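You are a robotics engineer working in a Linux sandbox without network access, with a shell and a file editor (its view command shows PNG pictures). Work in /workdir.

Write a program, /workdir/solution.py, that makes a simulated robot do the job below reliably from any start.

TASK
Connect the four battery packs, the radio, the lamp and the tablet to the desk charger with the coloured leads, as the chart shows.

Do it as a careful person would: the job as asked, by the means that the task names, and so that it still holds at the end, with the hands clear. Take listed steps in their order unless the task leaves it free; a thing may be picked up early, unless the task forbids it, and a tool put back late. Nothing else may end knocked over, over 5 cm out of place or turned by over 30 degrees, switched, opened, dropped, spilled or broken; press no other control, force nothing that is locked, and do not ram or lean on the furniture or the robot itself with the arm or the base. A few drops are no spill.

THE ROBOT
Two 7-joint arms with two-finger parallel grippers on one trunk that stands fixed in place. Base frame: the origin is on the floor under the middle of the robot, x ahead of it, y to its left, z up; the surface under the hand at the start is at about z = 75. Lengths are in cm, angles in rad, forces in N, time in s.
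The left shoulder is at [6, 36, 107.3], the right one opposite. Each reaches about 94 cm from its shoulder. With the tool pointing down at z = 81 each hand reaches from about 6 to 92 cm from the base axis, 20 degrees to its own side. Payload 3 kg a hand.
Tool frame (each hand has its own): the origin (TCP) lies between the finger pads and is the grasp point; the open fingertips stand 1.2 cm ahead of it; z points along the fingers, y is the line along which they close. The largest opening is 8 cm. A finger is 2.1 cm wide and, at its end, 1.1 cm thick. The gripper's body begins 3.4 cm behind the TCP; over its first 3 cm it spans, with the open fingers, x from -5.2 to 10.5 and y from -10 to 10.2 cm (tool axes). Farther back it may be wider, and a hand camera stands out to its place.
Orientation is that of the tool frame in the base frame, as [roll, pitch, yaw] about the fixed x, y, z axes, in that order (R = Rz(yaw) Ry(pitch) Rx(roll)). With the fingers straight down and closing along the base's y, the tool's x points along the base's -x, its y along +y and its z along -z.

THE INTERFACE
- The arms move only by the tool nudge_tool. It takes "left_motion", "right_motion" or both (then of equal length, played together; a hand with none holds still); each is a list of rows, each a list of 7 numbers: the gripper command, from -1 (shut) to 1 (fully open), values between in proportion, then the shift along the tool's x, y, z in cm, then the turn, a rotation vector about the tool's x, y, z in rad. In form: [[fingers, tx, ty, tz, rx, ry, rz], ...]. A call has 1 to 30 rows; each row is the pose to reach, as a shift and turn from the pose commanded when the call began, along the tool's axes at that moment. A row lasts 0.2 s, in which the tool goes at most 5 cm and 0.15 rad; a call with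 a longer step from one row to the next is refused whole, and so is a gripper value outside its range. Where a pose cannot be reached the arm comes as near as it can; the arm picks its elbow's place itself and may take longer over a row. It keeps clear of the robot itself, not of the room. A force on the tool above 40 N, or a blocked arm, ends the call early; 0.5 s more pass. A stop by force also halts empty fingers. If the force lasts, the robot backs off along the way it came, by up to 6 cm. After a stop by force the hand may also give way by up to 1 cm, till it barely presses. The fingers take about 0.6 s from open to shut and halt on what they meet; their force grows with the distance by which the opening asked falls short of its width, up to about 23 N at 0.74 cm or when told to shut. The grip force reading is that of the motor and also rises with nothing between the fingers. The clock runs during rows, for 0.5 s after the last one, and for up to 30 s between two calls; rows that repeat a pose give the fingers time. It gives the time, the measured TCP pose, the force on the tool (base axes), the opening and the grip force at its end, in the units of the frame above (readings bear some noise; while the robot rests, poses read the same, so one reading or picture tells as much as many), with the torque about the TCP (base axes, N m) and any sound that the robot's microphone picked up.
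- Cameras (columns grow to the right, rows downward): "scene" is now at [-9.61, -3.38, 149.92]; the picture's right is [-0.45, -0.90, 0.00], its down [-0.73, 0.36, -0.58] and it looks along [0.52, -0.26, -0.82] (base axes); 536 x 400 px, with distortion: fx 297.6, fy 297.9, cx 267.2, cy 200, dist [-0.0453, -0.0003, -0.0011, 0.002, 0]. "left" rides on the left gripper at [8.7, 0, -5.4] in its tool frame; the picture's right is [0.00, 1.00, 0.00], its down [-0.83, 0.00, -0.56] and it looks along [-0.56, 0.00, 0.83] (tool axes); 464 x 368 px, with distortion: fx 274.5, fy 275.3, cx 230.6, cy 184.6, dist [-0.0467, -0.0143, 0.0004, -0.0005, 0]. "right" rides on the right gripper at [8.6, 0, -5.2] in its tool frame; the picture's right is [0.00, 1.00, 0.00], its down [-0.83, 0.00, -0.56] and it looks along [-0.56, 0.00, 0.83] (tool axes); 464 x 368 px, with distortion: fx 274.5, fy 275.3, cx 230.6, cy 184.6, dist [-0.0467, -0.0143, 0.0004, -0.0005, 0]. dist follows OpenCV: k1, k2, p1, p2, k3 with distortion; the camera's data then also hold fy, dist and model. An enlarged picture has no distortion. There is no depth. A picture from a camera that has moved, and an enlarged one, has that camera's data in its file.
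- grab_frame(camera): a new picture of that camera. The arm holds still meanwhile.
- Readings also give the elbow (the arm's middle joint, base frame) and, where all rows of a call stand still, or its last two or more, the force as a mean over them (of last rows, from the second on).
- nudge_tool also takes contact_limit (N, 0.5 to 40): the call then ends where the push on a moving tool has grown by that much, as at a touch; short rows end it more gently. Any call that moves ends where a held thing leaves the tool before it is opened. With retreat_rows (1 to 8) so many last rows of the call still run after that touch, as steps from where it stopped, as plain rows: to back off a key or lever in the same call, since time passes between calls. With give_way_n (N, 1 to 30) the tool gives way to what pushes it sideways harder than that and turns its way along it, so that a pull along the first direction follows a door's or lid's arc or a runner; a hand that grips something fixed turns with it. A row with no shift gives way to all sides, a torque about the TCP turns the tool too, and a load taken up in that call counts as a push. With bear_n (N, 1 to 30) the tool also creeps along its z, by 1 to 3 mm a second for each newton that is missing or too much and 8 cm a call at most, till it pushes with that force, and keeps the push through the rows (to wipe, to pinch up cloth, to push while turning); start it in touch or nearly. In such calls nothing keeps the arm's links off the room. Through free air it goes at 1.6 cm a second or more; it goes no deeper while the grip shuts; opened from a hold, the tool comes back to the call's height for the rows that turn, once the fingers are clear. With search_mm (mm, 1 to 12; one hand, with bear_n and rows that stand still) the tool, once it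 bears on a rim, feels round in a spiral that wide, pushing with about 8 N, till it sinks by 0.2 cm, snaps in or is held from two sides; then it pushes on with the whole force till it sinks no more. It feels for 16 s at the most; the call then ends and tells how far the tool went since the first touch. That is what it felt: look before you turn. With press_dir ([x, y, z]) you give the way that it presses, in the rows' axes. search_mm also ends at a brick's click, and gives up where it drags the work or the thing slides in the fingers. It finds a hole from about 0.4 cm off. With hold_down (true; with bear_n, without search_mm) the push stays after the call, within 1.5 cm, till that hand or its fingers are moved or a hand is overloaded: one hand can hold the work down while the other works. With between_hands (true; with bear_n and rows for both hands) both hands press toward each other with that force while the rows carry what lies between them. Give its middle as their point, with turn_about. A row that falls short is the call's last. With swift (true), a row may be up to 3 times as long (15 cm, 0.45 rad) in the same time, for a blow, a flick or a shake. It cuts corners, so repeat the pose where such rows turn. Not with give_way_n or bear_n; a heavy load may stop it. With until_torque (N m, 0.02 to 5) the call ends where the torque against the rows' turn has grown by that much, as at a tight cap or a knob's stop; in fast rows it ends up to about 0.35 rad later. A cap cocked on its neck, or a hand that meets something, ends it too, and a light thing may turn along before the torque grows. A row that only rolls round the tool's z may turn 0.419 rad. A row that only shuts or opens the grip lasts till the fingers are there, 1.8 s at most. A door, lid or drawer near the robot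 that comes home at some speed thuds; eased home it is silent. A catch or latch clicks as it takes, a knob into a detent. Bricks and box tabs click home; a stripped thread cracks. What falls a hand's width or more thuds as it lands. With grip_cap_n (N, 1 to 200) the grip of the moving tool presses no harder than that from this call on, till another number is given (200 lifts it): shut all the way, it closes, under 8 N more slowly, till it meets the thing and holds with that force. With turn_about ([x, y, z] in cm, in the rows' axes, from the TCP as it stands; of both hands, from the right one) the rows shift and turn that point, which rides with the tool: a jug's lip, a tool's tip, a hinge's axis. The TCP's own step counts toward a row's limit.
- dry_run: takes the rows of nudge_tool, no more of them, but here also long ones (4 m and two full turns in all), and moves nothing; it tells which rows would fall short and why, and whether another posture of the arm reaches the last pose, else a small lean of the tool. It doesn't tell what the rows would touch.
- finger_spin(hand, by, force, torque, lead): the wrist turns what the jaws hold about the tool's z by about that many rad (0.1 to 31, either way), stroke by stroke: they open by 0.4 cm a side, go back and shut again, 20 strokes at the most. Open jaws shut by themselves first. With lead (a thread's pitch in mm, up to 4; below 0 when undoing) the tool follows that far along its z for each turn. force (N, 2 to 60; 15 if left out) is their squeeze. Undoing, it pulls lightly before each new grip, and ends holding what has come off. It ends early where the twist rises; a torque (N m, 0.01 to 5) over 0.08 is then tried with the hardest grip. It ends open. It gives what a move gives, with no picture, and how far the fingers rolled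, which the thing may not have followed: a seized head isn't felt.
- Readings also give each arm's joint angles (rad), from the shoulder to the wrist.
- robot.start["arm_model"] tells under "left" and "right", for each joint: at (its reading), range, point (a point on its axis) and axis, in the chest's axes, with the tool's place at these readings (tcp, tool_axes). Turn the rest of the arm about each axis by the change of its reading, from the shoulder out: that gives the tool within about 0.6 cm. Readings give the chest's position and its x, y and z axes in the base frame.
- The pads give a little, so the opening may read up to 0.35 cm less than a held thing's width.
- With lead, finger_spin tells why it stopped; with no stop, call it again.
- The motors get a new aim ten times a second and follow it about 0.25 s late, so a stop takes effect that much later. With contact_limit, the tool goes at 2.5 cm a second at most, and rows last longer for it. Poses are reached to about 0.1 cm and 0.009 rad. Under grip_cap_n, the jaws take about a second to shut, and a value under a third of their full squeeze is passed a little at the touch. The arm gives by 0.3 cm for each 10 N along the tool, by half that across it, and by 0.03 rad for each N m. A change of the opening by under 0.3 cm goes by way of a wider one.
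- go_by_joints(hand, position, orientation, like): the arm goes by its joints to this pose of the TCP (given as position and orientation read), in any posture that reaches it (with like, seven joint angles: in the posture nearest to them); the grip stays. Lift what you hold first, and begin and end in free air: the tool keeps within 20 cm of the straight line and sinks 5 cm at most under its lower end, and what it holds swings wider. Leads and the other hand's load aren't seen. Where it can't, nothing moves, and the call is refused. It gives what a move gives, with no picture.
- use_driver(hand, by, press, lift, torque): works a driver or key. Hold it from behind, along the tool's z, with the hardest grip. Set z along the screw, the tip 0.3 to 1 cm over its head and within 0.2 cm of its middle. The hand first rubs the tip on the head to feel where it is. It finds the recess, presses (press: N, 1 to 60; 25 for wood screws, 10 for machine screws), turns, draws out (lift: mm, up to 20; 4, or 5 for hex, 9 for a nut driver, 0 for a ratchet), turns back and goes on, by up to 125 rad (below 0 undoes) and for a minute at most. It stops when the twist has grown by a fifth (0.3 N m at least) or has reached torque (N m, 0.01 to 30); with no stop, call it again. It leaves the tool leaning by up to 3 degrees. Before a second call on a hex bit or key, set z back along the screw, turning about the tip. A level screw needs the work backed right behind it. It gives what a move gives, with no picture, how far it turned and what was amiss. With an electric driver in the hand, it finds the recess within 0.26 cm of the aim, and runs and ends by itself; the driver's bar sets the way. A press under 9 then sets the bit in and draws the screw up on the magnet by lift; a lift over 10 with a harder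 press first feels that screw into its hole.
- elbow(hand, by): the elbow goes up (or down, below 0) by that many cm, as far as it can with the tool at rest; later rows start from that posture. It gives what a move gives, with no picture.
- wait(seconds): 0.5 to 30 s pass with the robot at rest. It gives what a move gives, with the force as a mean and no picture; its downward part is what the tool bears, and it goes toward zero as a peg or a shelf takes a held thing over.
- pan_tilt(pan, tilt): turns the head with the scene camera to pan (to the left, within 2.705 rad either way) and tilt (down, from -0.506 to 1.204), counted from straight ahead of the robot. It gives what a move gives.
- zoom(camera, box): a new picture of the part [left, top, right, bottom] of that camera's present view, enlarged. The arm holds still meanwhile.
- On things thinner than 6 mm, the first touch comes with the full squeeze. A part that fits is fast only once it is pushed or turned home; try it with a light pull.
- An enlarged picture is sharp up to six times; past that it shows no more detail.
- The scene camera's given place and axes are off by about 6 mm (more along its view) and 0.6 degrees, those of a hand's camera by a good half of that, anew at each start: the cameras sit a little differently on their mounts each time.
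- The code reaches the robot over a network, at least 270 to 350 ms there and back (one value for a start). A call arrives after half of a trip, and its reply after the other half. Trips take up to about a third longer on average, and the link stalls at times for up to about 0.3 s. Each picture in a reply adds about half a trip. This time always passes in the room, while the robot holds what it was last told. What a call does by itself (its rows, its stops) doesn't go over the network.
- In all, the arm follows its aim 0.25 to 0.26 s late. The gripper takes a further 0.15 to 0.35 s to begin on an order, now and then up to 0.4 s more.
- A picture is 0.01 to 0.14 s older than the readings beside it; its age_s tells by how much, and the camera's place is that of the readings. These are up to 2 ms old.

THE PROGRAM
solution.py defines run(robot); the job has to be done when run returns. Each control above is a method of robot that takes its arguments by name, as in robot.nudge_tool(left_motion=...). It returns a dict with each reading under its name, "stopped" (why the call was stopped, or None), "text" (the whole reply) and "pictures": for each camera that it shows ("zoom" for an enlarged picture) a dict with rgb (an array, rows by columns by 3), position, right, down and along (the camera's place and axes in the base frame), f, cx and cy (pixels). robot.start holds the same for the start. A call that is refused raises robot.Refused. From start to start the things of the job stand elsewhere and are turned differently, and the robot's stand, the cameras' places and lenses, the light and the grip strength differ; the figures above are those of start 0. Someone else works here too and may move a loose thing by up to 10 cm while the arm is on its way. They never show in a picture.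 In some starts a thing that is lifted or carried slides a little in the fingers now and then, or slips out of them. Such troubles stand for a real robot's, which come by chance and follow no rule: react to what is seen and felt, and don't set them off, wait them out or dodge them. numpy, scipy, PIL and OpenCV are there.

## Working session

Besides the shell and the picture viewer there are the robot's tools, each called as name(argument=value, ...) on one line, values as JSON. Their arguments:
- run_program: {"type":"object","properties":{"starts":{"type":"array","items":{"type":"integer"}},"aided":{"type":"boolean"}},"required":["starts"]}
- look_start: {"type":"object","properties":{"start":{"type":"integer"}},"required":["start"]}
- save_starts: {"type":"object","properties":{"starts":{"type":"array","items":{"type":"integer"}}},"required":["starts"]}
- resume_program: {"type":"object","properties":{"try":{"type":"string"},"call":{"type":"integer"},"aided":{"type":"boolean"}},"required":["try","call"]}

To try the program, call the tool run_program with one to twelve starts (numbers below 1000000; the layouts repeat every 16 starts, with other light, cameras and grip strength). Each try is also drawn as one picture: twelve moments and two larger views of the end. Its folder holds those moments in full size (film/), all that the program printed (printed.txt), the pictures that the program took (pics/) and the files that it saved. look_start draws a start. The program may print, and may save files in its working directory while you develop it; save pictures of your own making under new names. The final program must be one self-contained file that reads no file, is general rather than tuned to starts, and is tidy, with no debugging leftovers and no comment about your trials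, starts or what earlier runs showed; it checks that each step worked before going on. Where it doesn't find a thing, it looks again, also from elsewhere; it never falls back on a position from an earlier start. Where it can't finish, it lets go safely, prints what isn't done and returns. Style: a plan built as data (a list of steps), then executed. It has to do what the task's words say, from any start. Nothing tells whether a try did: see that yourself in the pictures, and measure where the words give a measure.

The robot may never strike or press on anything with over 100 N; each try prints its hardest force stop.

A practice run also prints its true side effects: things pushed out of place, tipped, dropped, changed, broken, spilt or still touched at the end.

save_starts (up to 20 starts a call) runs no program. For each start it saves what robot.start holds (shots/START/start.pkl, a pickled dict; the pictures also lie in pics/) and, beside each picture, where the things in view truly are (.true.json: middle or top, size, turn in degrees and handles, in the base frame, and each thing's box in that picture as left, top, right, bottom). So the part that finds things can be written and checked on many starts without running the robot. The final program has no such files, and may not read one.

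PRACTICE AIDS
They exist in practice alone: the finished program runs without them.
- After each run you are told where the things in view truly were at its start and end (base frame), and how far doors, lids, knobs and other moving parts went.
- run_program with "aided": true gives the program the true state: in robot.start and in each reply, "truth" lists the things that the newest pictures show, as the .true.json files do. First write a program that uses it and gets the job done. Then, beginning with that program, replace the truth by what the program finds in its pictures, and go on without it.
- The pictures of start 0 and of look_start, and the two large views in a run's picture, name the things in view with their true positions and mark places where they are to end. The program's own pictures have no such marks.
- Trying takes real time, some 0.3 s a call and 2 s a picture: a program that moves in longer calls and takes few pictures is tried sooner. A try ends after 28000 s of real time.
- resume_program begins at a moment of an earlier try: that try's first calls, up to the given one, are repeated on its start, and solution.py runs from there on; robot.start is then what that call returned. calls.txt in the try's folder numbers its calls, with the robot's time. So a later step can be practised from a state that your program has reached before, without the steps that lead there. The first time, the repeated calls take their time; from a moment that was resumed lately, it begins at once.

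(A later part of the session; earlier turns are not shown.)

View /workdir/m.png

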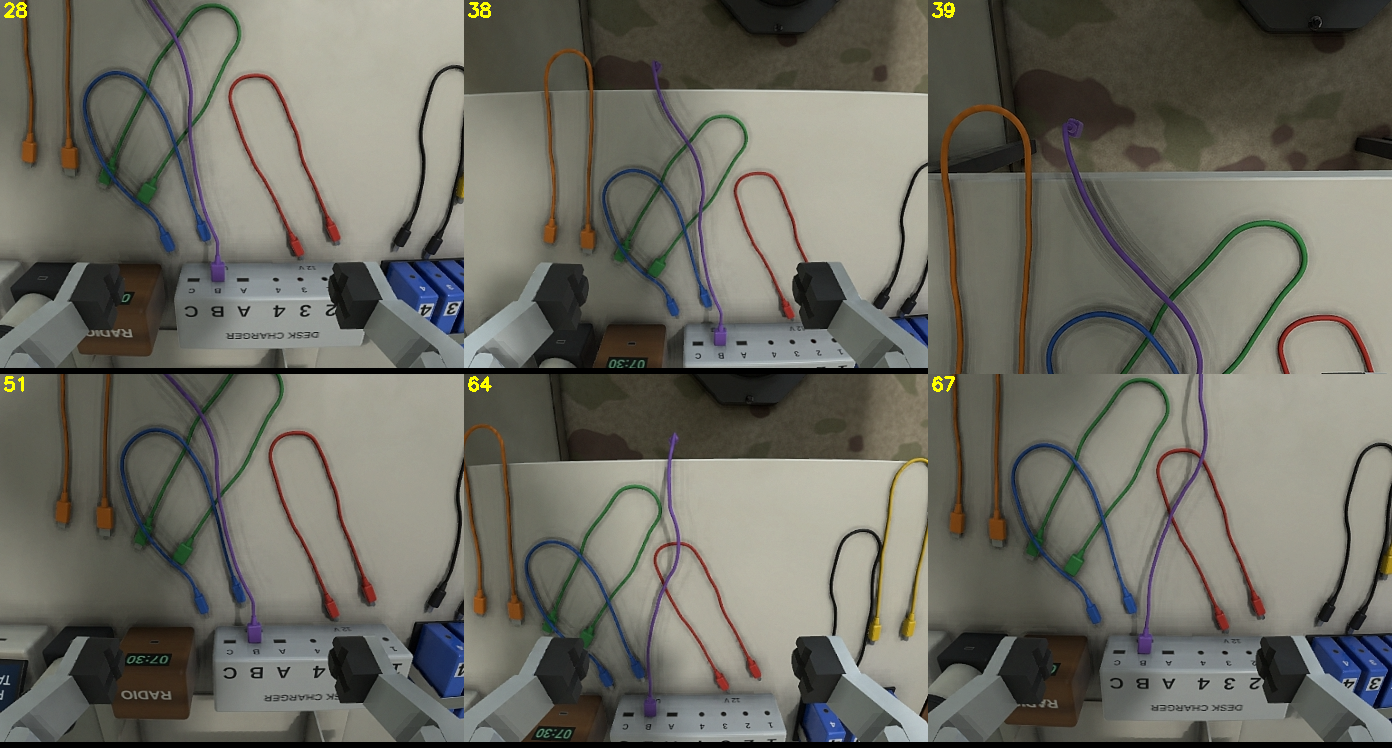

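```bash
cd /workdir && ls && wc -l src/*.py && cat src/45_grasp.py
```

```text
build.py
caught.sh
dev.py
e1.py
e2.py
e3.py
e4.py
e5.py
e6.py
e7.py
e8.py
e9.py
ed.py
endv.py
ev.sh
exp
kin.py
lg.sh
lib0.py
log.txt
lq.sh
m.png
m1.png
mkres.py
mont.py
mos.py
mv.sh
names.py
ov.py
pics
runs
sh.py
shots
sock.py
solution.py
src
src_023
src_025
src_027
src_028
src_032
src_old
src_v1
st.py
start0
t1.py
t10.py
t11.py
t12.py
t13.py
t14.py
t15.py
t16.py
t17.py
t18.py
t19.py
t2.py
t20.py
t21.py
t22.py
t23.py
t24.py
t25.py
t26.py
t27.py
t28.py
t29.py
t3.py
t30.py
t31.py
t32.py
t33.py
t34.py
t35.py
t36.py
t37.py
t38.py
t39.py
t4.py
t40.pkl
t40.py
t41.py
t42.py
t43.py
t44.py
t45.py
t46.py
t47.py
t5.py
t6.py
t7.py
t8.py
t9.py
tr.sh
tri.py
view
xp1.py
xp2.py
xp3.py
xp4.py
xp5.py
xp6.py
xp_base.py
xp_res.py
    37 src/00_head.py
    14 src/02_const.py
    51 src/04_poses.py
    90 src/05_arm.py
   109 src/06_hand.py
    99 src/10_view.py
    22 src/15_colours.py
    47 src/20_sockets.py
   128 src/25_survey.py
   218 src/30_plugs.py
   188 src/40_desk.py
   230 src/45_grasp.py
   635 src/50_job.py
   119 src/60_plan.py
  1987 total
# ---------------------------------------------------------------- grasps

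Grasp = namedtuple("Grasp", "position rotation opening cost")

WEAK_PATCH, FIRM_PATCH, REGRASP_COST, HOPELESS, OVER_CABLES, OVER_TABLE = 0.25, 0.42, 2.5, 9.0, 0.45, 0.1

# spare opening and the hand's shift to the left; the wide ones sweep a plug away from the wall as they shut
JAWS = ((0.55, 0), (1.2, 0), (1.2, 0.3), (1.2, -0.3), (2.0, 0.6), (2.0, -0.6), (3.4, 1.3), (4.8, 2.0), (6.2, 2.7))


def choices(turns, pitches, rolls, backs, lifts):
    """Rows of: turn against the plug, pitch, roll, TCP behind the plug's front, fingertips' lift, and JAWS."""
    return np.array([(*hold, *jaws) for *hold, jaws in itertools.product(turns, pitches, rolls, backs, lifts, JAWS)])


PLUG_CHOICES = choices(np.linspace(-0.6, 0.6, 9), (-0.3, 0, 0.2, 0.35, 0.48, 0.55),
                       (0, 0.08, -0.08, 0.15, -0.15, 0.28, -0.28), (1.0, 1.85, 2.05, 2.3), (0, OVER_CABLES))
CABLE_CHOICES = choices(np.linspace(-0.8, 0.8, 9), (-0.25, 0, 0.15, 0.3), (0,), (1.4,), (0,))


def tip_depth(pitch):
    """How far the fingertips' lowest corner is below the TCP."""
    return PAD_HALF_WIDTH * np.abs(np.sin(pitch)) + PAD_REACH * np.cos(pitch)


def patch(held):
    """The area in which each pad touches the held plug."""
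    steps = (np.arange(20) + 0.5) / 20
    side = held.front + grid(-steps * held.length, 0, (steps - 0.5) * held.height) @ held.axes.T
    return np.mean((np.abs(side[..., 0]) < PAD_HALF_WIDTH) & (np.abs(side[..., 2]) < PAD_REACH)) * held.length * held.height


def clutter(desk, plug):
    """Maps of what is in the fingers' way: cables low enough to pass over, and what stands higher."""
    low, high = np.zeros((2, *desk.table.shape[:2]), np.float32)
    part = desk.around(plug.middle, 10)
    along, aside, _ = np.moveaxis((desk.table[part] - plug.front) @ level(plug.yaw), -1, 0)
    fringe = (np.abs(aside) < plug.width / 2 + 0.3) & (along < 1.2) & (along > -4.2)
    body = (np.abs(aside) < plug.width / 2 - 0.15) & (along < -0.15) & (along > 0.15 - plug.length)
    for colour, lead in desk.leads.items():
        itself = fringe if colour == plug.colour else fringe & ~body & (colour == "black")
        lead = np.clip(2 * lead[part] - 0.5, 0, 1) * ~itself
        low[part] = np.maximum(low[part], lead)
        high[part] = np.maximum(high[part], ndimage.grey_dilation(np.maximum(ndimage.grey_opening(lead, 7), lead * body), 3))
    for other in desk.lying.values():
        if np.linalg.norm(other.middle - plug.middle) > 1:
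            high[part] = np.maximum(high[part], np.linalg.norm((desk.table[part] - other.point(other.tip / 2))[..., :2], axis=-1) < 0.6)
    for seated in desk.plugged.values():
        offset = desk.table[part] - seated.front
        high[part] = np.maximum(high[part], 4 * ((np.abs(offset[..., 1]) < 0.6) & (offset[..., 0] > -8)))
    return low, high


def hand_poses(desk, plug, rows):
    """The hand's positions, rotations and openings for these choices."""
    turn, pitch, roll, back, lift, spare, aside = rows.T
    yaw, grip = plug.yaw + turn, plug.point(-1.4)
    openings = plug.width + spare + 2.0 * np.abs(np.sin(turn)) + plug.height * np.abs(np.sin(roll - plug.roll)) / 2
    lowest = desk.top + OVER_TABLE + lift + tip_depth(pitch) + (openings / 2 + FINGER_THICKNESS) * np.abs(np.sin(roll))
    heights = np.maximum(lowest, grip[2] - plug.height / 2 + tip_depth(pitch) - 0.2)
    sideways = aside + (heights - grip[2]) * np.tan(roll)
    positions = grip - (back - 1.4)[:, None] * heading(yaw) + sideways[:, None] * heading(yaw + np.pi / 2)
    positions[:, 2] = heights
    return positions, attitude(yaw, pitch, roll), openings


def cheapest(desk, plug, rows, cost):
    """The best of the choices that leave the hand room, once what is in the fingers' way is counted; or None."""
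    turn, _, roll, _, lift, spare, aside = rows.T
    positions, rotations, openings = hand_poses(desk, plug, rows)
    tilt, fold = np.clip(plug.roll, -0.3, 0.3) * plug.tilted, spare_fold(positions, rotations)
    raised = lift + (plug.width + 1.5 + 2 * np.maximum(0, aside * np.sign(roll))) * np.abs(roll) - 5 * np.maximum(0, tilt * roll)
    possible = (openings <= 8) & (np.abs(plug.yaw + turn) < 2.2) & (raised <= max(0, plug.height - 0.4)) & (fold > 0)
    cramped = np.maximum(0, 9 - fold) ** 2 * (0.1 if plug.kind == "cable" else 0.025)
    cost = np.where(possible, cost + 1.5 * np.abs(turn) + 4 * turn ** 2 + 6 * np.abs(roll - tilt) + lift + cramped
                    + 0.3 * np.abs(spare - 1.2) + 0.4 * (spare < 1) + 0.3 * np.abs(aside), np.inf)
    low, high = clutter(desk, plug)
    x, y = grid(np.linspace(-1, 1, 9) * PAD_HALF_WIDTH, np.linspace(-1, 1, 25), 0).reshape(-1, 3).T[:2]
    best, order = None, np.argsort(cost)
    for some in np.split(order, np.arange(250, len(order), 250)):
        bound = best.cost if best else HOPELESS
        if cost[some[0]] > bound:
            break
        hull = hull_points(positions[some], rotations[some]).min(1)
        keep = (hull[:, 2] > desk.top + 0.4) & (hull[:, 1] > desk.wall + 0.45) & (spare_reach(positions[some], rotations[some]) > 0)
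        some, close = some[keep], hull[keep, 2] < desk.top + 1.3
        span = openings[some, None] / 2 + FINGER_THICKNESS + 0.15
        tips = np.stack(np.broadcast_arrays(x, y * span, PAD_REACH), -1) @ rotations[some].transpose(0, 2, 1) + positions[some, None]
        above = tips[..., 2] - desk.top
        in_the_way = desk.look_up(low, tips) * np.where(above < OVER_CABLES + 0.05, 1, 0.1) + 2 * desk.look_up(high, tips) * (above < 1.5)
        total = cost[some] + 0.4 * close + 16 * span[:, 0] * in_the_way.mean(1)
        some, total = some[total < bound], total[total < bound]
        if len(some):
            total[desk.room(positions[some], rotations[some], openings[some]) < 0.3] = np.inf
            if np.isfinite(total.min()):
                n = some[total.argmin()]
                best = Grasp(positions[n], rotations[n], openings[n], total.min())
                chosen = rows[n]  #DBG
    log("    grasp", plug, (chosen.round(2).tolist(), round(float(best.cost), 2)) if best else None)  #DBG
    return best


@functools.cache
def hold_costs(desk, kind, socket, tilted, slope):
    """For each of PLUG_CHOICES, how badly the plug would then sit in the fingers for this socket, if there is one."""
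    plug = Plug(None, kind, np.zeros(3), level(0, slope))
    _, pitch, roll, back, lift, _, _ = PLUG_CHOICES.T
    holds, which = np.unique(np.c_[pitch, back, lift + np.abs(roll) * (0.5 if tilted else plug.width + 1.5) / 2], axis=0, return_inverse=True)
    extra = []
    for tilt, behind, above in holds:
        position = plug.point(-1.4) + (1.4 - behind, 0, tip_depth(tilt) + OVER_TABLE + above - plug.height / 2)
        held = plug.seen_from(position, attitude(0, tilt))
        area = patch(held)
        lean = None if area < FIRM_PATCH + 0.05 else desk.way_in(held, socket) if socket else 0
        extra.append(np.inf if area < WEAK_PATCH else REGRASP_COST if lean is None else 0.15 * lean)
    unusual = 0.8 * np.abs(pitch - slope - (0.35 if socket else 0.2)) + 0.8 * (pitch < 0) + 0.5 * np.abs(back - 1.85)
    return np.array(extra)[which.ravel()] + unusual


def plan_grasp(desk, plug, socket, misses=0, most_pitch=np.inf):
    """The best way to take a plug for this socket, or None; after a miss the choice is varied."""
    cost = hold_costs(desk, plug.kind, socket, plug.tilted, int(plug.pitch / 0.15) * 0.15)
    cost = np.where(PLUG_CHOICES[:, 1] <= most_pitch, cost, np.inf)
    chance = np.random.default_rng(misses)
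    for column in PLUG_CHOICES.T if misses else ():
        values, which = np.unique(column, return_inverse=True)
        cost += 0.5 * chance.random(len(values))[which]
    return cheapest(desk, plug, PLUG_CHOICES, cost)


def trace_cable(desk, plug, widest_gap=1.3):
    """Points on a plug's lead, how clearly each is seen, and how far along the lead it is from the plug's middle."""
    lead = ndimage.uniform_filter(desk.leads[plug.colour], 3)[::2, ::2]
    points = np.r_[[plug.middle * (1, 1, 0) + desk.top * UP], desk.table[::2, ::2][lead > 0.4]]
    tree = cKDTree(points)
    return points, np.r_[0, lead[lead > 0.4]], dijkstra(tree.sparse_distance_matrix(tree, widest_gap).tocsr(), indices=0)


def guess_plug(desk, other, kind):
    """Where a plug that isn't seen may be: as far as its lead can be followed from its `other` plug. None if not far."""
    points, _, along = trace_cable(desk, other, 3.0)
    along[np.isinf(along)] = 0
    if along.max() < 10:
        return None
    end, before = points[along.argmax()], points[np.abs(along.max() - 3 - along).argmin()]
    yaw = np.arctan2(end[1] - before[1], end[0] - before[0])
    return Plug(other.colour, kind, end + heading(yaw), level(yaw))


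def threaded(desk, plug, colours):
    """How far from a plug its cable comes out from under leads of these colours; 0 if none lies on it near the plug."""
    points, _, along = trace_cable(desk, plug)
    over = desk.cuts(plug.colour) & (sum(desk.leads[colour] for colour in colours) > 0.6)
    under = along[desk.look_up(ndimage.uniform_filter(over * 121.0, 11), points) > 6]
    return under[under < 13].max() if np.any(under < 8.5) else 0


def hemmed_in(desk, plug, colours):
    """Whether a lead of these colours lies so close beside a plug that the fingers would take it along."""
    zone = plug.front + grid(np.arange(-2.9, -0.8, 0.1), np.linspace(-1, 1, 25) * (plug.width / 2 + 0.6), 0) @ level(plug.yaw).T
    return any(np.mean(desk.look_up(desk.leads[colour], zone) > 0.6) > 0.1 for colour in colours)


def cable_pieces(desk, plug, beyond):
    """Pieces of a plug's cable, each with its distance from the plug's middle and the heading that leads there."""
    points, clearness, along = trace_cable(desk, plug)
    for distance in range(max(4, int(beyond + 2.5)), 23):
        ring = np.abs(along - distance) < 0.3
        if ring.any():
            near = np.linalg.norm(points - points[np.argmax(ring * clearness)], axis=1) < 1.1
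            if np.ptp(along[near]) > 1.2:
                toward = (along[near].mean() - along[near]) @ points[near]
                yaw = np.arctan2(toward[1], toward[0])
                facing = np.arctan(np.tan(yaw))
                front = points[near].mean(0) + CABLE_RADIUS * UP + 1.4 * heading(facing)
                yield distance, yaw, Plug(plug.colour, "cable", front, level(facing))


def plan_drag(desk, plug, anchor, misses=0, beyond=0):
    """Where to pinch a plug's cable, `beyond` what lies on it, and the poses that draw the plug into the open; or None."""
    cost, chance = 2 * np.abs(CABLE_CHOICES[:, 1]), np.random.default_rng(misses)
    pinches = [(cheapest(desk, piece, CABLE_CHOICES, cost + 0.2 * distance + chance.random() * min(3, misses)), distance, yaw)
               for distance, yaw, piece in cable_pieces(desk, plug, beyond)]
    pinches = [pinch for pinch in pinches if pinch[0]]
    ends = desk.spots(29, 2.0)
    for grasp, distance, yaw in sorted(pinches, key=lambda pinch: pinch[0].cost)[:3]:
        toward = (plug.middle - ends) * (1, 1, 0)
        far, yaws = np.linalg.norm(toward, axis=1), np.arctan2(toward[:, 1], toward[:, 0])
        cost = desk.crowding(plug.colour, ends + distance * heading(yaws)) + 0.1 * far + 5 * np.maximum(0, np.abs(yaws) - 1)
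        bends = np.angle(np.exp(1j * (yaws - yaw)))
        if beyond:
            cost += 1.5 * np.maximum(0, distance + beyond + 4.5 - far) + 4 * np.maximum(0, np.abs(bends) - 0.5)
        cost[(far < distance + 3.5) | (spare_fold(ends, attitude()) < 9)] = np.inf
        if anchor is not None:
            cost[np.linalg.norm(ends - anchor, axis=1) > CABLE_LENGTH - distance] = np.inf
        start = grasp.position + 1.2 * UP, grasp.rotation
        facing = np.arctan2(-grasp.rotation[0, 1], grasp.rotation[1, 1])
        for n in np.argsort(cost)[:min(40, np.isfinite(cost).sum())]:
            turned = np.clip(facing + bends[n], -1.5, 1.5)
            poses = [start] + poses_along(start, [(np.r_[ends[n, :2], start[0][2]], attitude(turned))], 1.0)
            if desk.room(*map(np.array, zip(*poses)), np.zeros(len(poses))).min() > 0.3:
                log("    drag", beyond, distance, grasp.position, "->", ends[n], round(float(turned), 2), round(float(cost[n]), 1))  #DBG
                return grasp, poses, plug.at(ends[n] + (distance + plug.length / 2) * heading(yaws[n]), level(yaws[n]))
    return None


def plan_press(desk, plug, socket):
    """For a plug askew in its socket: the hand's rotation, its opening and position astride the cable, and one in line."""
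    mouth, boot = desk.sockets[socket], plug.point(-plug.length - BOOT_LENGTH)
    yaw, pitch, roll = grid((0, -0.06, -0.12), (0, 0.15, 0.3, 0.45, 0.55), (0, 0.12, 0.2, 0.28)).reshape(-1, 3).T
    rotations, aside = attitude(yaw, pitch, roll), (boot - mouth)[1]
    pressing = mouth - (plug.length, 0, 0.2) - rotations @ (-PAD_HALF_WIDTH, 0, PAD_REACH)
    in_line = pressing - FORWARD * (0.5 + max(0, mouth[0] - plug.front[0]))
    astride, opening = in_line + aside / 2 * LEFT, abs(aside) + 1.2
    distant = [other for other in desk.plugged.values() if abs(other.front[1] - mouth[1]) > 5]
    room = np.minimum(*(desk.room(at, rotations, np.full(len(at), opening), distant) for at in (pressing, astride)))
    possible = (room > 0.25) & (spare_reach(pressing, rotations) > 0.5)
    if not possible.any():
        raise Trouble("its plug sits askew, out of the hand's reach")
    best = np.argmin(np.where(possible, 3 * np.abs(yaw) + pitch + roll - np.minimum(room, 0.6), np.inf))
    log("    press", plug, yaw[best], pitch[best], roll[best], round(float(room[best]), 2), round(float(opening), 2))  #DBG
    return rotations[best], opening, astride[best], in_line[best]


def left_lying(plug, anchor):
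    """Roughly how a plug will lie once the other end of its lead is at `anchor`."""
    apart = plug.middle[1] - anchor[1]
    share = np.clip((abs(apart) - 10) / 22, 0, 1)
    yaw = (1 - share) * plug.yaw + share * np.copysign(1.35, apart)
    return plug.at(plug.middle + heading(yaw) * plug.length / 2, level(yaw))
```

```bash
cd /workdir && cat src/50_job.py
```

```text
# ---------------------------------------------------------------- the work

# where the sockets are looked at from: place along the row from the packs' middle, yaw, pitch, roll
STATIONS = ((0, 0, -0.1, 0), (-2, 0.5, 0.4, -0.25), (1, -0.2, 0.35, 0), (-10, -0.6, 0.1, 0.2), (-20, 0, 0.45, 0),
            (-23, 0.7, 0.1, -0.2), (-30, -0.7, 0.1, 0.25), (-42, -0.3, 0.35, 0.1), (-38, 0.3, 0.3, 0.2),
            (-50, -0.1, 0.4, 0.15), (-52, -0.6, 0.1, 0), (-54, -0.3, 0.2, 0.25))
MORE_STATIONS = ((-54, -0.2, 0.45, 0.25), (-46, 0, 0.2, 0.1), (-36, -0.2, 0.45, 0), (-26, 0.2, 0.3, 0),
                 (-16, -0.2, 0.3, 0), (-4, 0, 0.45, 0), (1, 0.2, 0.3, -0.1))
OVERVIEWS = ((42, -15, 112), (50, 0, 114), (36, 0, 110), (55, -15, 116))
HOVER, CARRY_HEIGHT, FREEING_LIFT, TOW_PULL, SNAG_FORCE = 4.5, 8.0, 17.0, 14.0, 2.2
UPRIGHT = attitude(0, -0.1)


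class Blocked(Trouble):
    """The plug can't be taken up where it lies."""


class Askew(Trouble):
    """The plug stands on its side."""


class Snagged(Trouble):
    """The lead or the hand caught on something."""


class Lost(Trouble):
    """The plug isn't in any picture."""


def within_reach(position, rotation):
    """The pose, drawn toward the shoulder if the arm would be stretched, or away from it if the arm would be cramped."""
    toward = (SHOULDER - position) * (1, 1, 0)
    shift = 1.2 * max(0, 2.5 - spare_reach(position, rotation)) - max(0, 13 - spare_fold(position, rotation))
    return position + toward / np.linalg.norm(toward) * shift, rotation


class Worker:
    """Does the steps of the plan with the right hand."""

    def __init__(self, robot):
        self.robot, self.hand = robot, Hand(robot, "right")
        self.desk = self.tint = self.held = None
        self.colour_of, self.partner, self.order = {}, {}, ()
        self.askew, self.pressed = {}, []

    # ---- getting to know the desk

    def make_room(self):
        """Takes the left hand out of the way."""
        left = Hand(self.robot, "left")
        left.move((np.array([38, left.position[1], 110]), attitude()), [30, 48, 108], step=4)

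    def survey(self):
        """Finds the sockets and reads the chart."""
        for place in OVERVIEWS:
            self.hand.move((place, attitude()))
            packs = find_packs(self.hand.picture())
            if packs is not None and self.find_sockets(packs):
                return self.read_chart()
        raise Trouble("the sockets weren't found")

    def find_sockets(self, packs):
        hand, views = self.hand, []
        face, middle, height = packs + SOCKET_HEIGHT * UP
        hand.arm.wall = middle - WALL_BESIDE_PACKS
        hand.reach(hand.aim, (np.array([face - 14, middle - 4, height + 20]), attitude(0, 0.2)))
        for stations in (STATIONS, MORE_STATIONS):
            for along, *angles in stations:
                target = np.array([face, middle + along, height])
                pose = within_reach(*pose_to_see(target - 1.4 * UP, 19, attitude(*angles)))
                with contextlib.suppress(Awkward):
                    hand.reach(hand.aim, pose, then=[(pose[0] + 4 * LEFT, UPRIGHT)])
                    views.append(hand.picture(target, 22))
            for band, scatter in ((2.0, 1.5), (1.0, 0.4), (1.0, 0.25)):
                sightings = [s for view in views
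                             for s in spot_sockets(view, face, (middle - 66, middle + 10), (height - band, height + band))]
                groups = group_sightings(sightings, scatter) if sightings else []
                if len(groups) < 6:
                    break
                hand.mount, places = calibrate(groups, hand.mount)
                face, _, height = np.median(places, 0)
                for view in views:
                    view.set_mount(hand.mount)
            else:
                sockets = name_sockets(groups, places)
                if sockets:
                    self.desk = Desk(sockets)
                    hand.arm.wall = self.desk.wall
                    log("DESK", hand.mount, self.desk.face, self.desk.top, places.T); keep("desk", (hand.mount, sockets))  #DBG
                    return True
        hand.shift(15 * UP)
        return False

    def read_chart(self):
        for back, aside, pitch in ((30, 0, 0.5), (28, 6, 0.45), (32, -6, 0.55), (34, -12, 0.5), (34, 12, 0.5), (24, 0, 0.35)):
            middle = self.desk.sockets["port A"] + (18, aside - 1, 15)
            self.travel(middle + (-back, 0, 22), attitude(0, pitch), opening=8)
            chart = read_chart(self.hand.picture(middle, 54), middle)
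            log("CHART", chart)  #DBG
            if chart:
                for colour, (port, device) in chart.items():
                    self.colour_of.update({port: colour, device: colour})
                    self.partner.update({port: device, device: port})
                    self.desk.expect_loop(colour, (port, device))
                return
        raise Trouble("the chart couldn't be read")

    # ---- moving and looking

    def upright(self, position):
        """A pose near this place, in the open and with the wrist well bent, from which the arm can go anywhere."""
        x, y, z = position
        x = np.clip(x, SHOULDER[0] + 28, self.desk.face - 13)
        return self.desk.off_the_wall(np.array([x, y, max(z, self.desk.top + CARRY_HEIGHT)]), UPRIGHT)

    def travel(self, position, rotation, step=3.0, then=(), **options):
        """Up, across and down again, clear of the devices and the wall; true if the hand got there."""
        hand = self.hand
        rise = self.desk.top + CARRY_HEIGHT - hand.aim[0][2]
        if rise > 1 and options.get("opening", 0) > hand.opening:
            hand.shift(rise * UP, step=1.0, rest=0)
        if angle_between(hand.aim[1], UPRIGHT) > 0.3 or hand.arm.slack(hand.joints) < 0.3:
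            try:
                if not self.cross(self.upright(hand.aim[0]), step=step, **options):
                    return False
            except Awkward:
                self.unwind()
        then = [*then, self.upright(position)]
        with contextlib.suppress(Awkward):
            return self.cross((position, rotation), step=step, then=then, **options)
        return self.detour(then[-1], step=step, **options) and self.cross((position, rotation), step=step, then=then, **options)

    def detour(self, goal, **options):
        """Goes to an upright pose; if the elbow can't swing round for that, the hand first rises to where it can."""
        with contextlib.suppress(Awkward):
            return self.cross(goal, **options)
        log("DETOUR")  #DBG
        low = self.upright(self.hand.aim[0])
        return self.hand.reach((low[0] + 10 * UP, UPRIGHT), low, goal, **options)

    def cross(self, goal, step, **options):
        hand, desk = self.hand, self.desk
        for z in desk.top + CARRY_HEIGHT + np.arange(0, 19, 3):
            ends = [(np.array([*at[:2], max(at[2], z)]), turned) for at, turned in (hand.aim, goal)]
            across = [desk.off_the_wall(*pose) for pose in ends[:1] + poses_along(ends[0], ends[1:], step - 0.5)]
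            if desk.room(*map(np.array, zip(*across)), np.full(len(across), hand.width)).min() > 0.8:
                break
        return hand.reach(*across, goal, step=step, **options)

    def unwind(self):
        """Rises, and goes by the joints to an easy posture from one that leads nowhere."""
        hand, desk = self.hand, self.desk
        log("UNWIND")  #DBG
        x, y, _ = self.upright(hand.aim[0])[0]
        hand.move(np.array([x, y, desk.top + 18]), step=2.0)
        pose = desk.off_the_wall(np.array([desk.face - 15, y, desk.top + 18]), UPRIGHT, 5.0)
        hand.go_by_joints(pose, hand.arm.easy_posture(pose, hand.joints))

    def look(self, target=None, span=None, ignored=None):
        """A picture with its colours sorted, but not within the `ignored` hulls: the devices and their plugs."""
        view, desk = self.hand.picture(target, span), self.desk
        view.hidden += desk.shapes() + [plug.corners(0.2) for plug in desk.plugged.values()] if ignored is None else ignored
        table = desk.table[::5, ::5]
        if self.tint is None:
            shade, seen = view.sample(table)
            self.tint = np.median(shade[seen], 0)
            log("TINT", self.tint); keep("tint", self.tint)  #DBG
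        return view.sort_colours(self.tint, table)

    def look_down(self, place, height, span=None):
        """A picture of the table around a place, from nearly straight above."""
        desk, rotation = self.desk, attitude(0, -0.25)
        eye = np.array([min(place[0] - 0.2 * height, desk.face - 12), place[1], desk.top + height])
        self.travel(*desk.off_the_wall(*within_reach(eye - rotation @ CAMERA_IN_TOOL, rotation)), opening=8)
        view = self.look(place if span else None, span)
        desk.note_leads(view)
        return view

    def sockets_for(self, colour):
        return [socket for socket, its in self.colour_of.items() if its == colour]

    def loose(self, colour):
        """The sockets that still wait for a plug of this colour."""
        return [socket for socket in self.sockets_for(colour) if socket not in self.desk.plugged]

    def leads_before(self, colour):
        """The sockets of each lead that is connected before this one."""
        return [self.sockets_for(other) for other in COLOURS if other not in self.order[self.order.index(colour):]]

    def in_the_way(self, socket, leads):
        """How far the plug for this socket, or its cable near it, lies within the loops of these leads."""
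        if socket not in self.desk.lying:
            return -np.inf
        return self.desk.intrusion(leads, np.array([self.desk.lying[socket].point(along) for along in (0.5, -4, -8)])).max()

    def connected(self):
        """The sockets of each lead that is plugged in at both ends."""
        return [self.sockets_for(colour) for colour in COLOURS if not self.loose(colour)]

    def entangled(self, socket):
        """How far back the plug for this socket has to be drawn to be clear of the connected leads, or 0."""
        plug, colours = self.desk.lying[socket], [colour for colour in COLOURS if not self.loose(colour)]
        return threaded(self.desk, plug, colours) or 1.5 * hemmed_in(self.desk, plug, colours)

    def open_leads(self):
        return [colour for colour in COLOURS if self.loose(colour)]

    def note_plugs(self, colour, spotted):
        """Keeps where the loose plugs of a lead lie; gives the sockets whose plugs were among the spotted."""
        sockets, lying = self.loose(colour), self.desk.lying
        plugs = best_plugs(spotted, [PLUG_FOR[socket] for socket in sockets])

        def strayed(order):
            return sum(np.linalg.norm(plug.middle - lying[socket].middle) if socket in lying else 10
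                       for socket, plug in zip(sockets, order) if plug)

        if PLUG_FOR[sockets[0]] == "round":
            plugs = min(itertools.permutations(plugs), key=strayed)
        found = {socket: plug for socket, plug in zip(sockets, plugs) if plug}
        lying.update(found)
        log("  found", found)  #DBG
        return list(found)

    def scan(self, colours, closer=False):
        """Looks over the whole table for the loose plugs of these leads."""
        desk = self.desk
        height, rows, count = (24, (-8, -21), 4) if closer else (30, (-15.5,), 3)
        places = grid(desk.face + np.array(rows), np.linspace(desk.wall + 14, desk.edge - 14, count), desk.top).reshape(-1, 3)
        if abs(places[-1, 1] - self.hand.position[1]) < abs(places[0, 1] - self.hand.position[1]):
            places = places[::-1]
        return self.look_for(colours, places, height)

    def look_for(self, colours, places, height):
        """Looks down at these places for the loose plugs of these leads; gives the sockets whose plugs were seen."""
        desk, spotted = self.desk, {colour: [] for colour in colours}
        for place in places:
            with contextlib.suppress(Awkward):
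                view = self.look_down(place, height)
                for colour in colours:
                    kinds = [PLUG_FOR[socket] for socket in self.loose(colour)]
                    spotted[colour] += spot_plugs(view, colour, kinds, desk.table[:, desk.around(place, 21)[1]])
        return [socket for colour in colours for socket in self.note_plugs(colour, spotted[colour])]

    def find_plugs(self):
        """Finds all loose plugs, with a closer look if one is missing."""
        colours = self.open_leads()
        if len(self.scan(colours)) < sum(len(self.loose(colour)) for colour in colours):
            self.scan(colours, closer=True)

    def search(self, socket, closer):
        """Scans the table for the plug for this socket; true if it is seen, or a round one that serves as well."""
        seen = self.scan([self.colour_of[socket]], closer)
        if seen and socket not in seen and PLUG_FOR[socket] == "round":
            self.desk.lying[socket] = self.desk.lying.pop(seen[0])
            return True
        return socket in seen

    def locate(self, socket):
        """The plug for this socket in a fresh picture from above, and that picture."""
        colour, desk = self.colour_of[socket], self.desk
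        kinds = [PLUG_FOR[its] for its in self.loose(colour)]
        for closer in (None, False, True):
            if closer is not None and not self.search(socket, closer):
                continue
            for _ in range(2 if socket in desk.lying else 0):
                place = desk.lying[socket].middle
                view = self.look_down(place, 24, 26)
                if socket not in self.note_plugs(colour, spot_plugs(view, colour, kinds, desk.table[desk.around(place, 14)])):
                    break
                if np.linalg.norm(desk.lying[socket].middle - place) < 5:
                    return desk.lying[socket], view
        raise Lost("its plug wasn't found")

    def suspect(self, socket):
        """Takes the plug for this socket to lie where its lead is last seen; true if the lead is seen at all."""
        desk, partner = self.desk, self.partner[socket]
        other = desk.plugged.get(partner) or desk.lying.get(partner)
        guess = other and guess_plug(desk, other, PLUG_FOR[socket])
        log("GUESS", guess)  #DBG
        if guess:
            desk.lying[socket] = guess
        return bool(guess)

    # ---- handling a plug

    def pick(self, socket, goal, misses, even_if_entangled):
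        """Takes the plug for this socket from the table, in a grip that suits the `goal` socket if there is one."""
        hand, desk = self.hand, self.desk
        plug, above = self.locate(socket)
        if self.entangled(socket) and not even_if_entangled:
            raise Blocked("its plug is entangled with another lead")
        grasp, most_pitch = self.approach(plug, goal, misses)
        views = [above, self.look(plug.middle, 9)]
        lying, leaning = (fit_plug(plug, views, spread) for spread in (LYING, LEANING))
< truncated lines 295-367 >
...       hand.move((grasp.position + HOVER * UP, grasp.rotation), grasp.position + 1.5 * UP, opening=grasp.opening, step=1.2, rest=2)
        if hand.settle(grasp.position + 0.25 * UP, step=0.2, contact_limit=2.5):
            hand.settle(grasp.position, step=0.07, contact_limit=2.5)
        log("    touch off", hand.position - grasp.position)  #DBG
        if hand.position[2] > grasp.position[2] + 0.45:
            raise Trouble("something is under the fingers")
        slant = abs(hand.rotation[2, 1])
        while hand.opening > width + 2.2 or slant > 0.05 and hand.opening > width + 0.31:
            narrower = max(width + 0.3, hand.opening - 1.6)
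            hand.shift(-UP * (hand.opening - narrower) / 2 * slant, opening=narrower, rest=1, contact_limit=6)
        hand.grip(0)
        return -0.27 < hand.width - width < excess

    def drag_out(self, socket, misses):
        """Draws a plug that the fingers can't get at into the open by its cable."""
        hand, desk, plug = self.hand, self.desk, self.desk.lying[socket]
        self.look_down(plug.point(-7), 30)
        drag = plan_drag(desk, plug, self.anchor(socket), misses - 1, self.entangled(socket))
        if drag is None:
            raise Trouble("its cable is out of the hand's reach")
        grasp, poses, drawn = drag
        self.hover(grasp, then=poses[-1:])
        if not self.close_on(grasp._replace(position=grasp.position - 0.07 * UP), 2 * CABLE_RADIUS):
            self.let_go(hand.width + 1)
            raise Trouble("the fingers don't hold its cable alone")
        if hand.follow(poses, contact_limit=SNAG_FORCE):
            desk.lying[socket] = drawn
        hand.shift(-0.8 * UP, step=0.3, contact_limit=2.5)
        self.let_go(1.2)

    def anchor(self, socket):
        """Where the other end of this socket's lead is plugged in, or None."""
        partner = self.desk.plugged.get(self.partner[socket])
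        return partner.middle if partner else None

    def carry(self, socket, position, rotation):
        """Brings the held plug there."""
        start = self.hand.aim
        if not self.travel(position, rotation, step=2.0, contact_limit=SNAG_FORCE):
            self.give_back(socket, start)
        self.check_hold()

    def give_back(self, socket, start):
        """After a snag, takes the held plug back the way it came, and sets it down if it came from the table."""
        hand = self.hand
        log("CAUGHT")  #DBG
        above = np.r_[start[0][:2], max(start[0][2], hand.aim[0][2])], start[1]
        with contextlib.suppress(Awkward):
            hand.reach(hand.aim, above, start, step=1.5, contact_limit=2 * SNAG_FORCE)
        if start[0][2] < self.desk.top + CARRY_HEIGHT - 2:
            self.lower(socket)
        raise Snagged("the lead or the hand caught on something")

    def check_hold(self):
        if self.hand.width < self.held.width - 0.4:
            raise Trouble("the plug slipped out")
        if self.hand.width > self.held.width + self.held.spin / 2 + 0.1:
            raise Trouble("something is caught beside the plug")

    def tow(self, socket, other):
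        """Draws the lead's other plug into the open by the held one."""
        desk, start = self.desk, other.middle
        side = 1 if start[1] < (desk.wall + desk.edge) / 2 else -1
        back = min(start[0] - max(desk.face - 31, SHOULDER[0] + 28), CABLE_LENGTH)
        across = np.sqrt((CABLE_LENGTH + 3 + TOW_PULL) ** 2 - back ** 2)
        goal = np.array([start[0] - back, np.clip(start[1] + side * across, desk.wall + 13, desk.edge), desk.top + CARRY_HEIGHT])
        self.carry(socket, goal, attitude(0, 0.1))
        toward = (goal - start) * (1, 1, 0)
        distance = np.linalg.norm(toward)
        return other.at(other.front + toward / distance * max(0, distance - CABLE_LENGTH - 3), other.axes)

    def examine(self, socket, least_patch):
        """Sees how the plug sits in the fingers, with the table behind it."""
        hand, desk = self.hand, self.desk
        place = np.array([desk.face - 13, desk.sockets[socket][1], desk.top + CARRY_HEIGHT])
        self.carry(socket, *desk.off_the_wall(place, UPRIGHT))
        self.held.spin *= hand.width > self.held.width + 0.1
        expected = self.held.carried_by(hand.position, hand.rotation)
        seen = fit_plug(expected, [self.look(expected.middle, 6, []).doubt_around(expected)], HELD)
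        log("    held", expected, "->", seen, "by", expected.axes.T @ (seen.front - expected.front))  #DBG
        if seen.match < 0.6:
            raise Trouble("the plug isn't seen between the fingers")
        self.held = seen.seen_from(hand.position, hand.rotation)
        log("    patch", round(patch(self.held), 2), "lean", desk.way_in(self.held, socket))  #DBG
        if patch(self.held) < least_patch or desk.way_in(self.held, socket) is None:
            raise Trouble("the plug needs a better grip")

    def held_pitch(self):
        """The hand's pitch at which the held plug is level."""
        return np.arctan2(self.held.axes[2, 0], -self.held.axes[0, 0])

    def push_in(self, socket):
        """Pushes the held plug into the socket; true if it snapped in, else it is drawn back."""
        hand, desk, held = self.hand, self.desk, self.held
        axes = level(*LEANS[desk.way_in(held, socket)])
        ready = held.hand_pose(desk.sockets[socket] - held.tip * axes[:, 0] - (0.9, 0, 0.05), axes)
        hand.reach(hand.aim, desk.off_the_wall(ready[0] + (-3, 0, 1), ready[1]), step=1.5, rest=0,
                   then=[ready, ready[0] + 2 * FORWARD, self.upright(ready[0])])
        if not hand.move(ready, step=0.6, rest=2, contact_limit=5):
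            hand.shift(-3 * FORWARD, step=0.4)
            return False
        hand.settle()
        self.check_hold()
        hand.shift((held.tip + 1.8) * FORWARD, step=0.15, contact_limit=16)
        log("    pushed", hand.sounds, held.carried_by(hand.position, hand.rotation).front - desk.sockets[socket])  #DBG
        if "snap" not in hand.sounds:
            self.check_hold()
            hand.move(hand.aim[0], rest=1, bear_n=18, search_mm=3, press_dir=[float(v) for v in FORWARD @ hand.rotation])
            log("    searched", hand.sounds, held.carried_by(hand.position, hand.rotation).front - desk.sockets[socket])  #DBG
        if "snap" in hand.sounds:
            return True
        hand.shift(-3 * FORWARD, step=0.4)
        return False

    def let_go(self, opening, way=UP):
        """Opens the fingers and draws them off what they held."""
        self.hand.grip(opening)
        self.held = None
        self.hand.shift(2.2 * way, step=0.5, rest=0)

    def put_down(self, socket, near=None):
        """Lays the held plug on a free part of the table, near the hand or near a given place."""
        hand, desk, held = self.hand, self.desk, self.held
        if hand.width > held.height - 0.3:
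            spot = desk.free_spot(held.colour, hand.position if near is None else near, self.anchor(socket)) - 0.7 * FORWARD
            pitch = np.clip(self.held_pitch(), 0, 0.45)
            with contextlib.suppress(Awkward):
                self.travel(spot + (tip_depth(pitch) + 2.5) * UP, attitude(0, pitch), step=2.0, contact_limit=SNAG_FORCE, then=[spot])
        self.lower(socket)

    def lower(self, socket):
        """Sets the held plug on the table under the hand."""
        hand = self.hand
        lowest = finger_points(hand.position, hand.rotation, hand.width)[:, 2].min()
        hand.shift((self.desk.top + 0.1 - lowest) * UP, step=0.3, contact_limit=2.5)
        self.desk.lying[socket] = self.held.carried_by(hand.position, hand.rotation)
        self.let_go(self.held.width + 0.8)

    def slide_back(self, socket):
        """Takes the held plug low over the table to a place outside the loops that come before its own."""
        hand, desk = self.hand, self.desk
        others = [plug for its, plug in self.desk.lying.items() if its != socket]
        spot = desk.parking_spot(self.desk.lying[socket], self.leads_before(self.held.colour), others)
        log("    spot", spot, "from", self.desk.lying[socket].middle)  #DBG
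        pitch = np.clip(self.held_pitch(), 0, 0.45)
        goal = spot - 0.7 * FORWARD + (tip_depth(pitch) + 1.8) * UP, attitude(0, pitch)
        way = [desk.off_the_wall(*pose, 0.6) for pose in poses_along(hand.aim, [goal], 1.0)]
        start = hand.aim
        if not hand.reach(start, *way, step=1.5, contact_limit=SNAG_FORCE):
            self.give_back(socket, start)
        self.check_hold()
        self.lower(socket)

    def seat(self, socket):
        """Puts the held plug into the socket and lets go of it."""
        desk, colour = self.desk, self.held.colour
        for least_patch in (WEAK_PATCH, FIRM_PATCH):
            self.examine(socket, least_patch)
            if self.push_in(socket):
                desk.plugged[socket] = self.held.at(desk.sockets[socket], np.eye(3))
                del desk.lying[socket]
                if not self.loose(colour):
                    desk.leads[colour] = desk.loops[colour].copy()
                log("DONE", socket)  #DBG
                return self.let_go(max(self.held.width, self.hand.width + 0.1) + 0.3, -self.hand.rotation[:, 2])
        raise Trouble("the plug didn't snap in")

    def with_plug(self, socket, goal, action, tries):
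        """Takes the plug for this socket and acts with it; after a trouble it tries again in another way."""
        misses = 0
        for attempt in range(tries):
            log("STEP", action.__name__, socket, self.colour_of[socket], "misses", misses)  #DBG
            try:
                self.pick(socket, goal, misses, even_if_entangled=attempt % 3 == 2)
                return action(socket)
            except Trouble as trouble:
                log("TROUBLE", trouble)  #DBG
                last = trouble
            if isinstance(last, Lost) and not (goal and self.suspect(socket)):
                break
            misses = 0 if self.held else misses + 1
            if self.held:
                self.put_down(socket)
            elif isinstance(last, (Blocked, Snagged, Lost)) or misses % 2 == 0 and not isinstance(last, Askew):
                try:
                    self.drag_out(socket, misses)
                except Trouble as trouble:
                    log("TROUBLE in drag", trouble)  #DBG
                    last = trouble
        raise last

    def deliver(self, socket):
        """Seats the held plug, after towing the lead's other end out if the hand couldn't get at that."""
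        desk, partner = self.desk, self.partner[socket]
        other = desk.lying.get(partner)
        if other and not plan_grasp(desk, left_lying(other, desk.sockets[socket]), partner):
            if other.middle[1] < desk.wall + 20 or not plan_drag(desk, other, desk.sockets[socket]):
                with contextlib.suppress(Awkward):
                    self.desk.lying[partner] = self.tow(socket, other)
        self.seat(socket)

    # ---- the steps

    def plug_in(self, socket):
        """Brings the right plug to this socket and pushes it home."""
        self.with_plug(socket, socket, self.deliver, tries=6)

    def park(self, socket):
        """Takes the plug for this socket out of the way of the leads that come before its own."""
        self.with_plug(socket, None, self.slide_back, tries=3)

    def make_way(self, socket):
        """Parks the plugs that have come to lie where the loop of this socket's lead will be."""
        desk, colour = self.desk, self.colour_of[socket]
        lead, later = self.sockets_for(colour), [other for other in self.order[self.order.index(colour) + 1:] if self.loose(other)]
        middle = np.array([desk.face - 14, np.mean([desk.sockets[its][1] for its in lead]), desk.top])
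        for its in self.look_for(later, [middle], 30) if later else ():
            if self.in_the_way(its, [lead]) > 1.5:
                log("MAKE WAY", its, round(float(self.in_the_way(its, [lead])), 1))  #DBG
                with contextlib.suppress(Trouble):
                    self.park(its)

    def inspect(self):
        """Looks at every plug in its socket, from more sides if it isn't seen; notes those that are askew or out."""
        desk, self.askew, self.hand.heard_pop = self.desk, {}, False
        for group in (DEVICES[:4], PORTS[:4], PORTS[4:], DEVICES[4:6], DEVICES[6:]):
            unseen = [socket for socket in group if socket in desk.plugged]
            for offset, pitch in (((1.5, 0, 13), -0.25), ((3, 0, 16), 0.1), ((0, 3, 21), 0.0)):
                with contextlib.suppress(Awkward):
                    unseen = unseen and self.check_seats(unseen, offset, pitch)
            for socket in unseen:
                log("OUT", socket)  #DBG
                del desk.plugged[socket]

    def check_seats(self, sockets, offset, pitch):
        """Takes a picture of the plugs in these sockets and notes the askew ones; gives the sockets that look empty."""
        desk = self.desk
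        middle = np.mean([desk.plugged[socket].middle for socket in sockets], 0)
        self.travel(*desk.off_the_wall(*within_reach(middle + offset, attitude(0, pitch))), opening=8)
        view = self.look(middle, 18, desk.shapes())
        fits = {socket: fit_seated(desk.plugged[socket], view) for socket in sockets}
        self.askew.update({socket: seen for socket, seen in fits.items() if seen and misfit(seen, desk.plugged[socket]) > 1})
        log("ASKEW", {s: self.askew[s] for s in sockets if s in self.askew}) if set(sockets) & set(self.askew) else 0  #DBG
        return [socket for socket, seen in fits.items() if not seen]

    def press_home(self, socket):
        """Straightens a plug that sits askew and pushes it home, with the fingers astride its cable."""
        hand = self.hand
        self.pressed.append(socket)
        rotation, opening, astride, in_line = plan_press(self.desk, self.askew[socket], socket)
        if not self.travel(astride + 3.5 * UP, rotation, opening=opening, then=[astride, in_line + 2 * FORWARD]):
            raise Trouble("the hand didn't get over the plug")
        hand.move(astride + 1.5 * UP, step=1.0, rest=2)
        hand.settle(astride, step=0.2, contact_limit=3)
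        if hand.position[2] < astride[2] + 0.4:
            hand.move(np.r_[in_line[:2], hand.aim[0][2]], opening=0.7, step=0.15, rest=3, contact_limit=8)
            hand.move(np.r_[in_line[0] + 2, in_line[1], hand.aim[0][2]], step=0.15, contact_limit=14)
            hand.shift(-0.4 * FORWARD, opening=1.4, step=0.1)
        hand.shift(3.5 * UP, step=0.5, rest=0)

    def withdraw(self):
        """Takes the hand away from the work, empty."""
        if self.held:
            self.put_down(next(s for s in self.loose(self.held.colour) if PLUG_FOR[s] == self.held.kind))
        if self.desk:
            try:
                self.travel(self.desk.sockets["port A"] + (-20, 0, 26), attitude(), opening=8)
            except Awkward:
                self.hand.shift(10 * UP)
```

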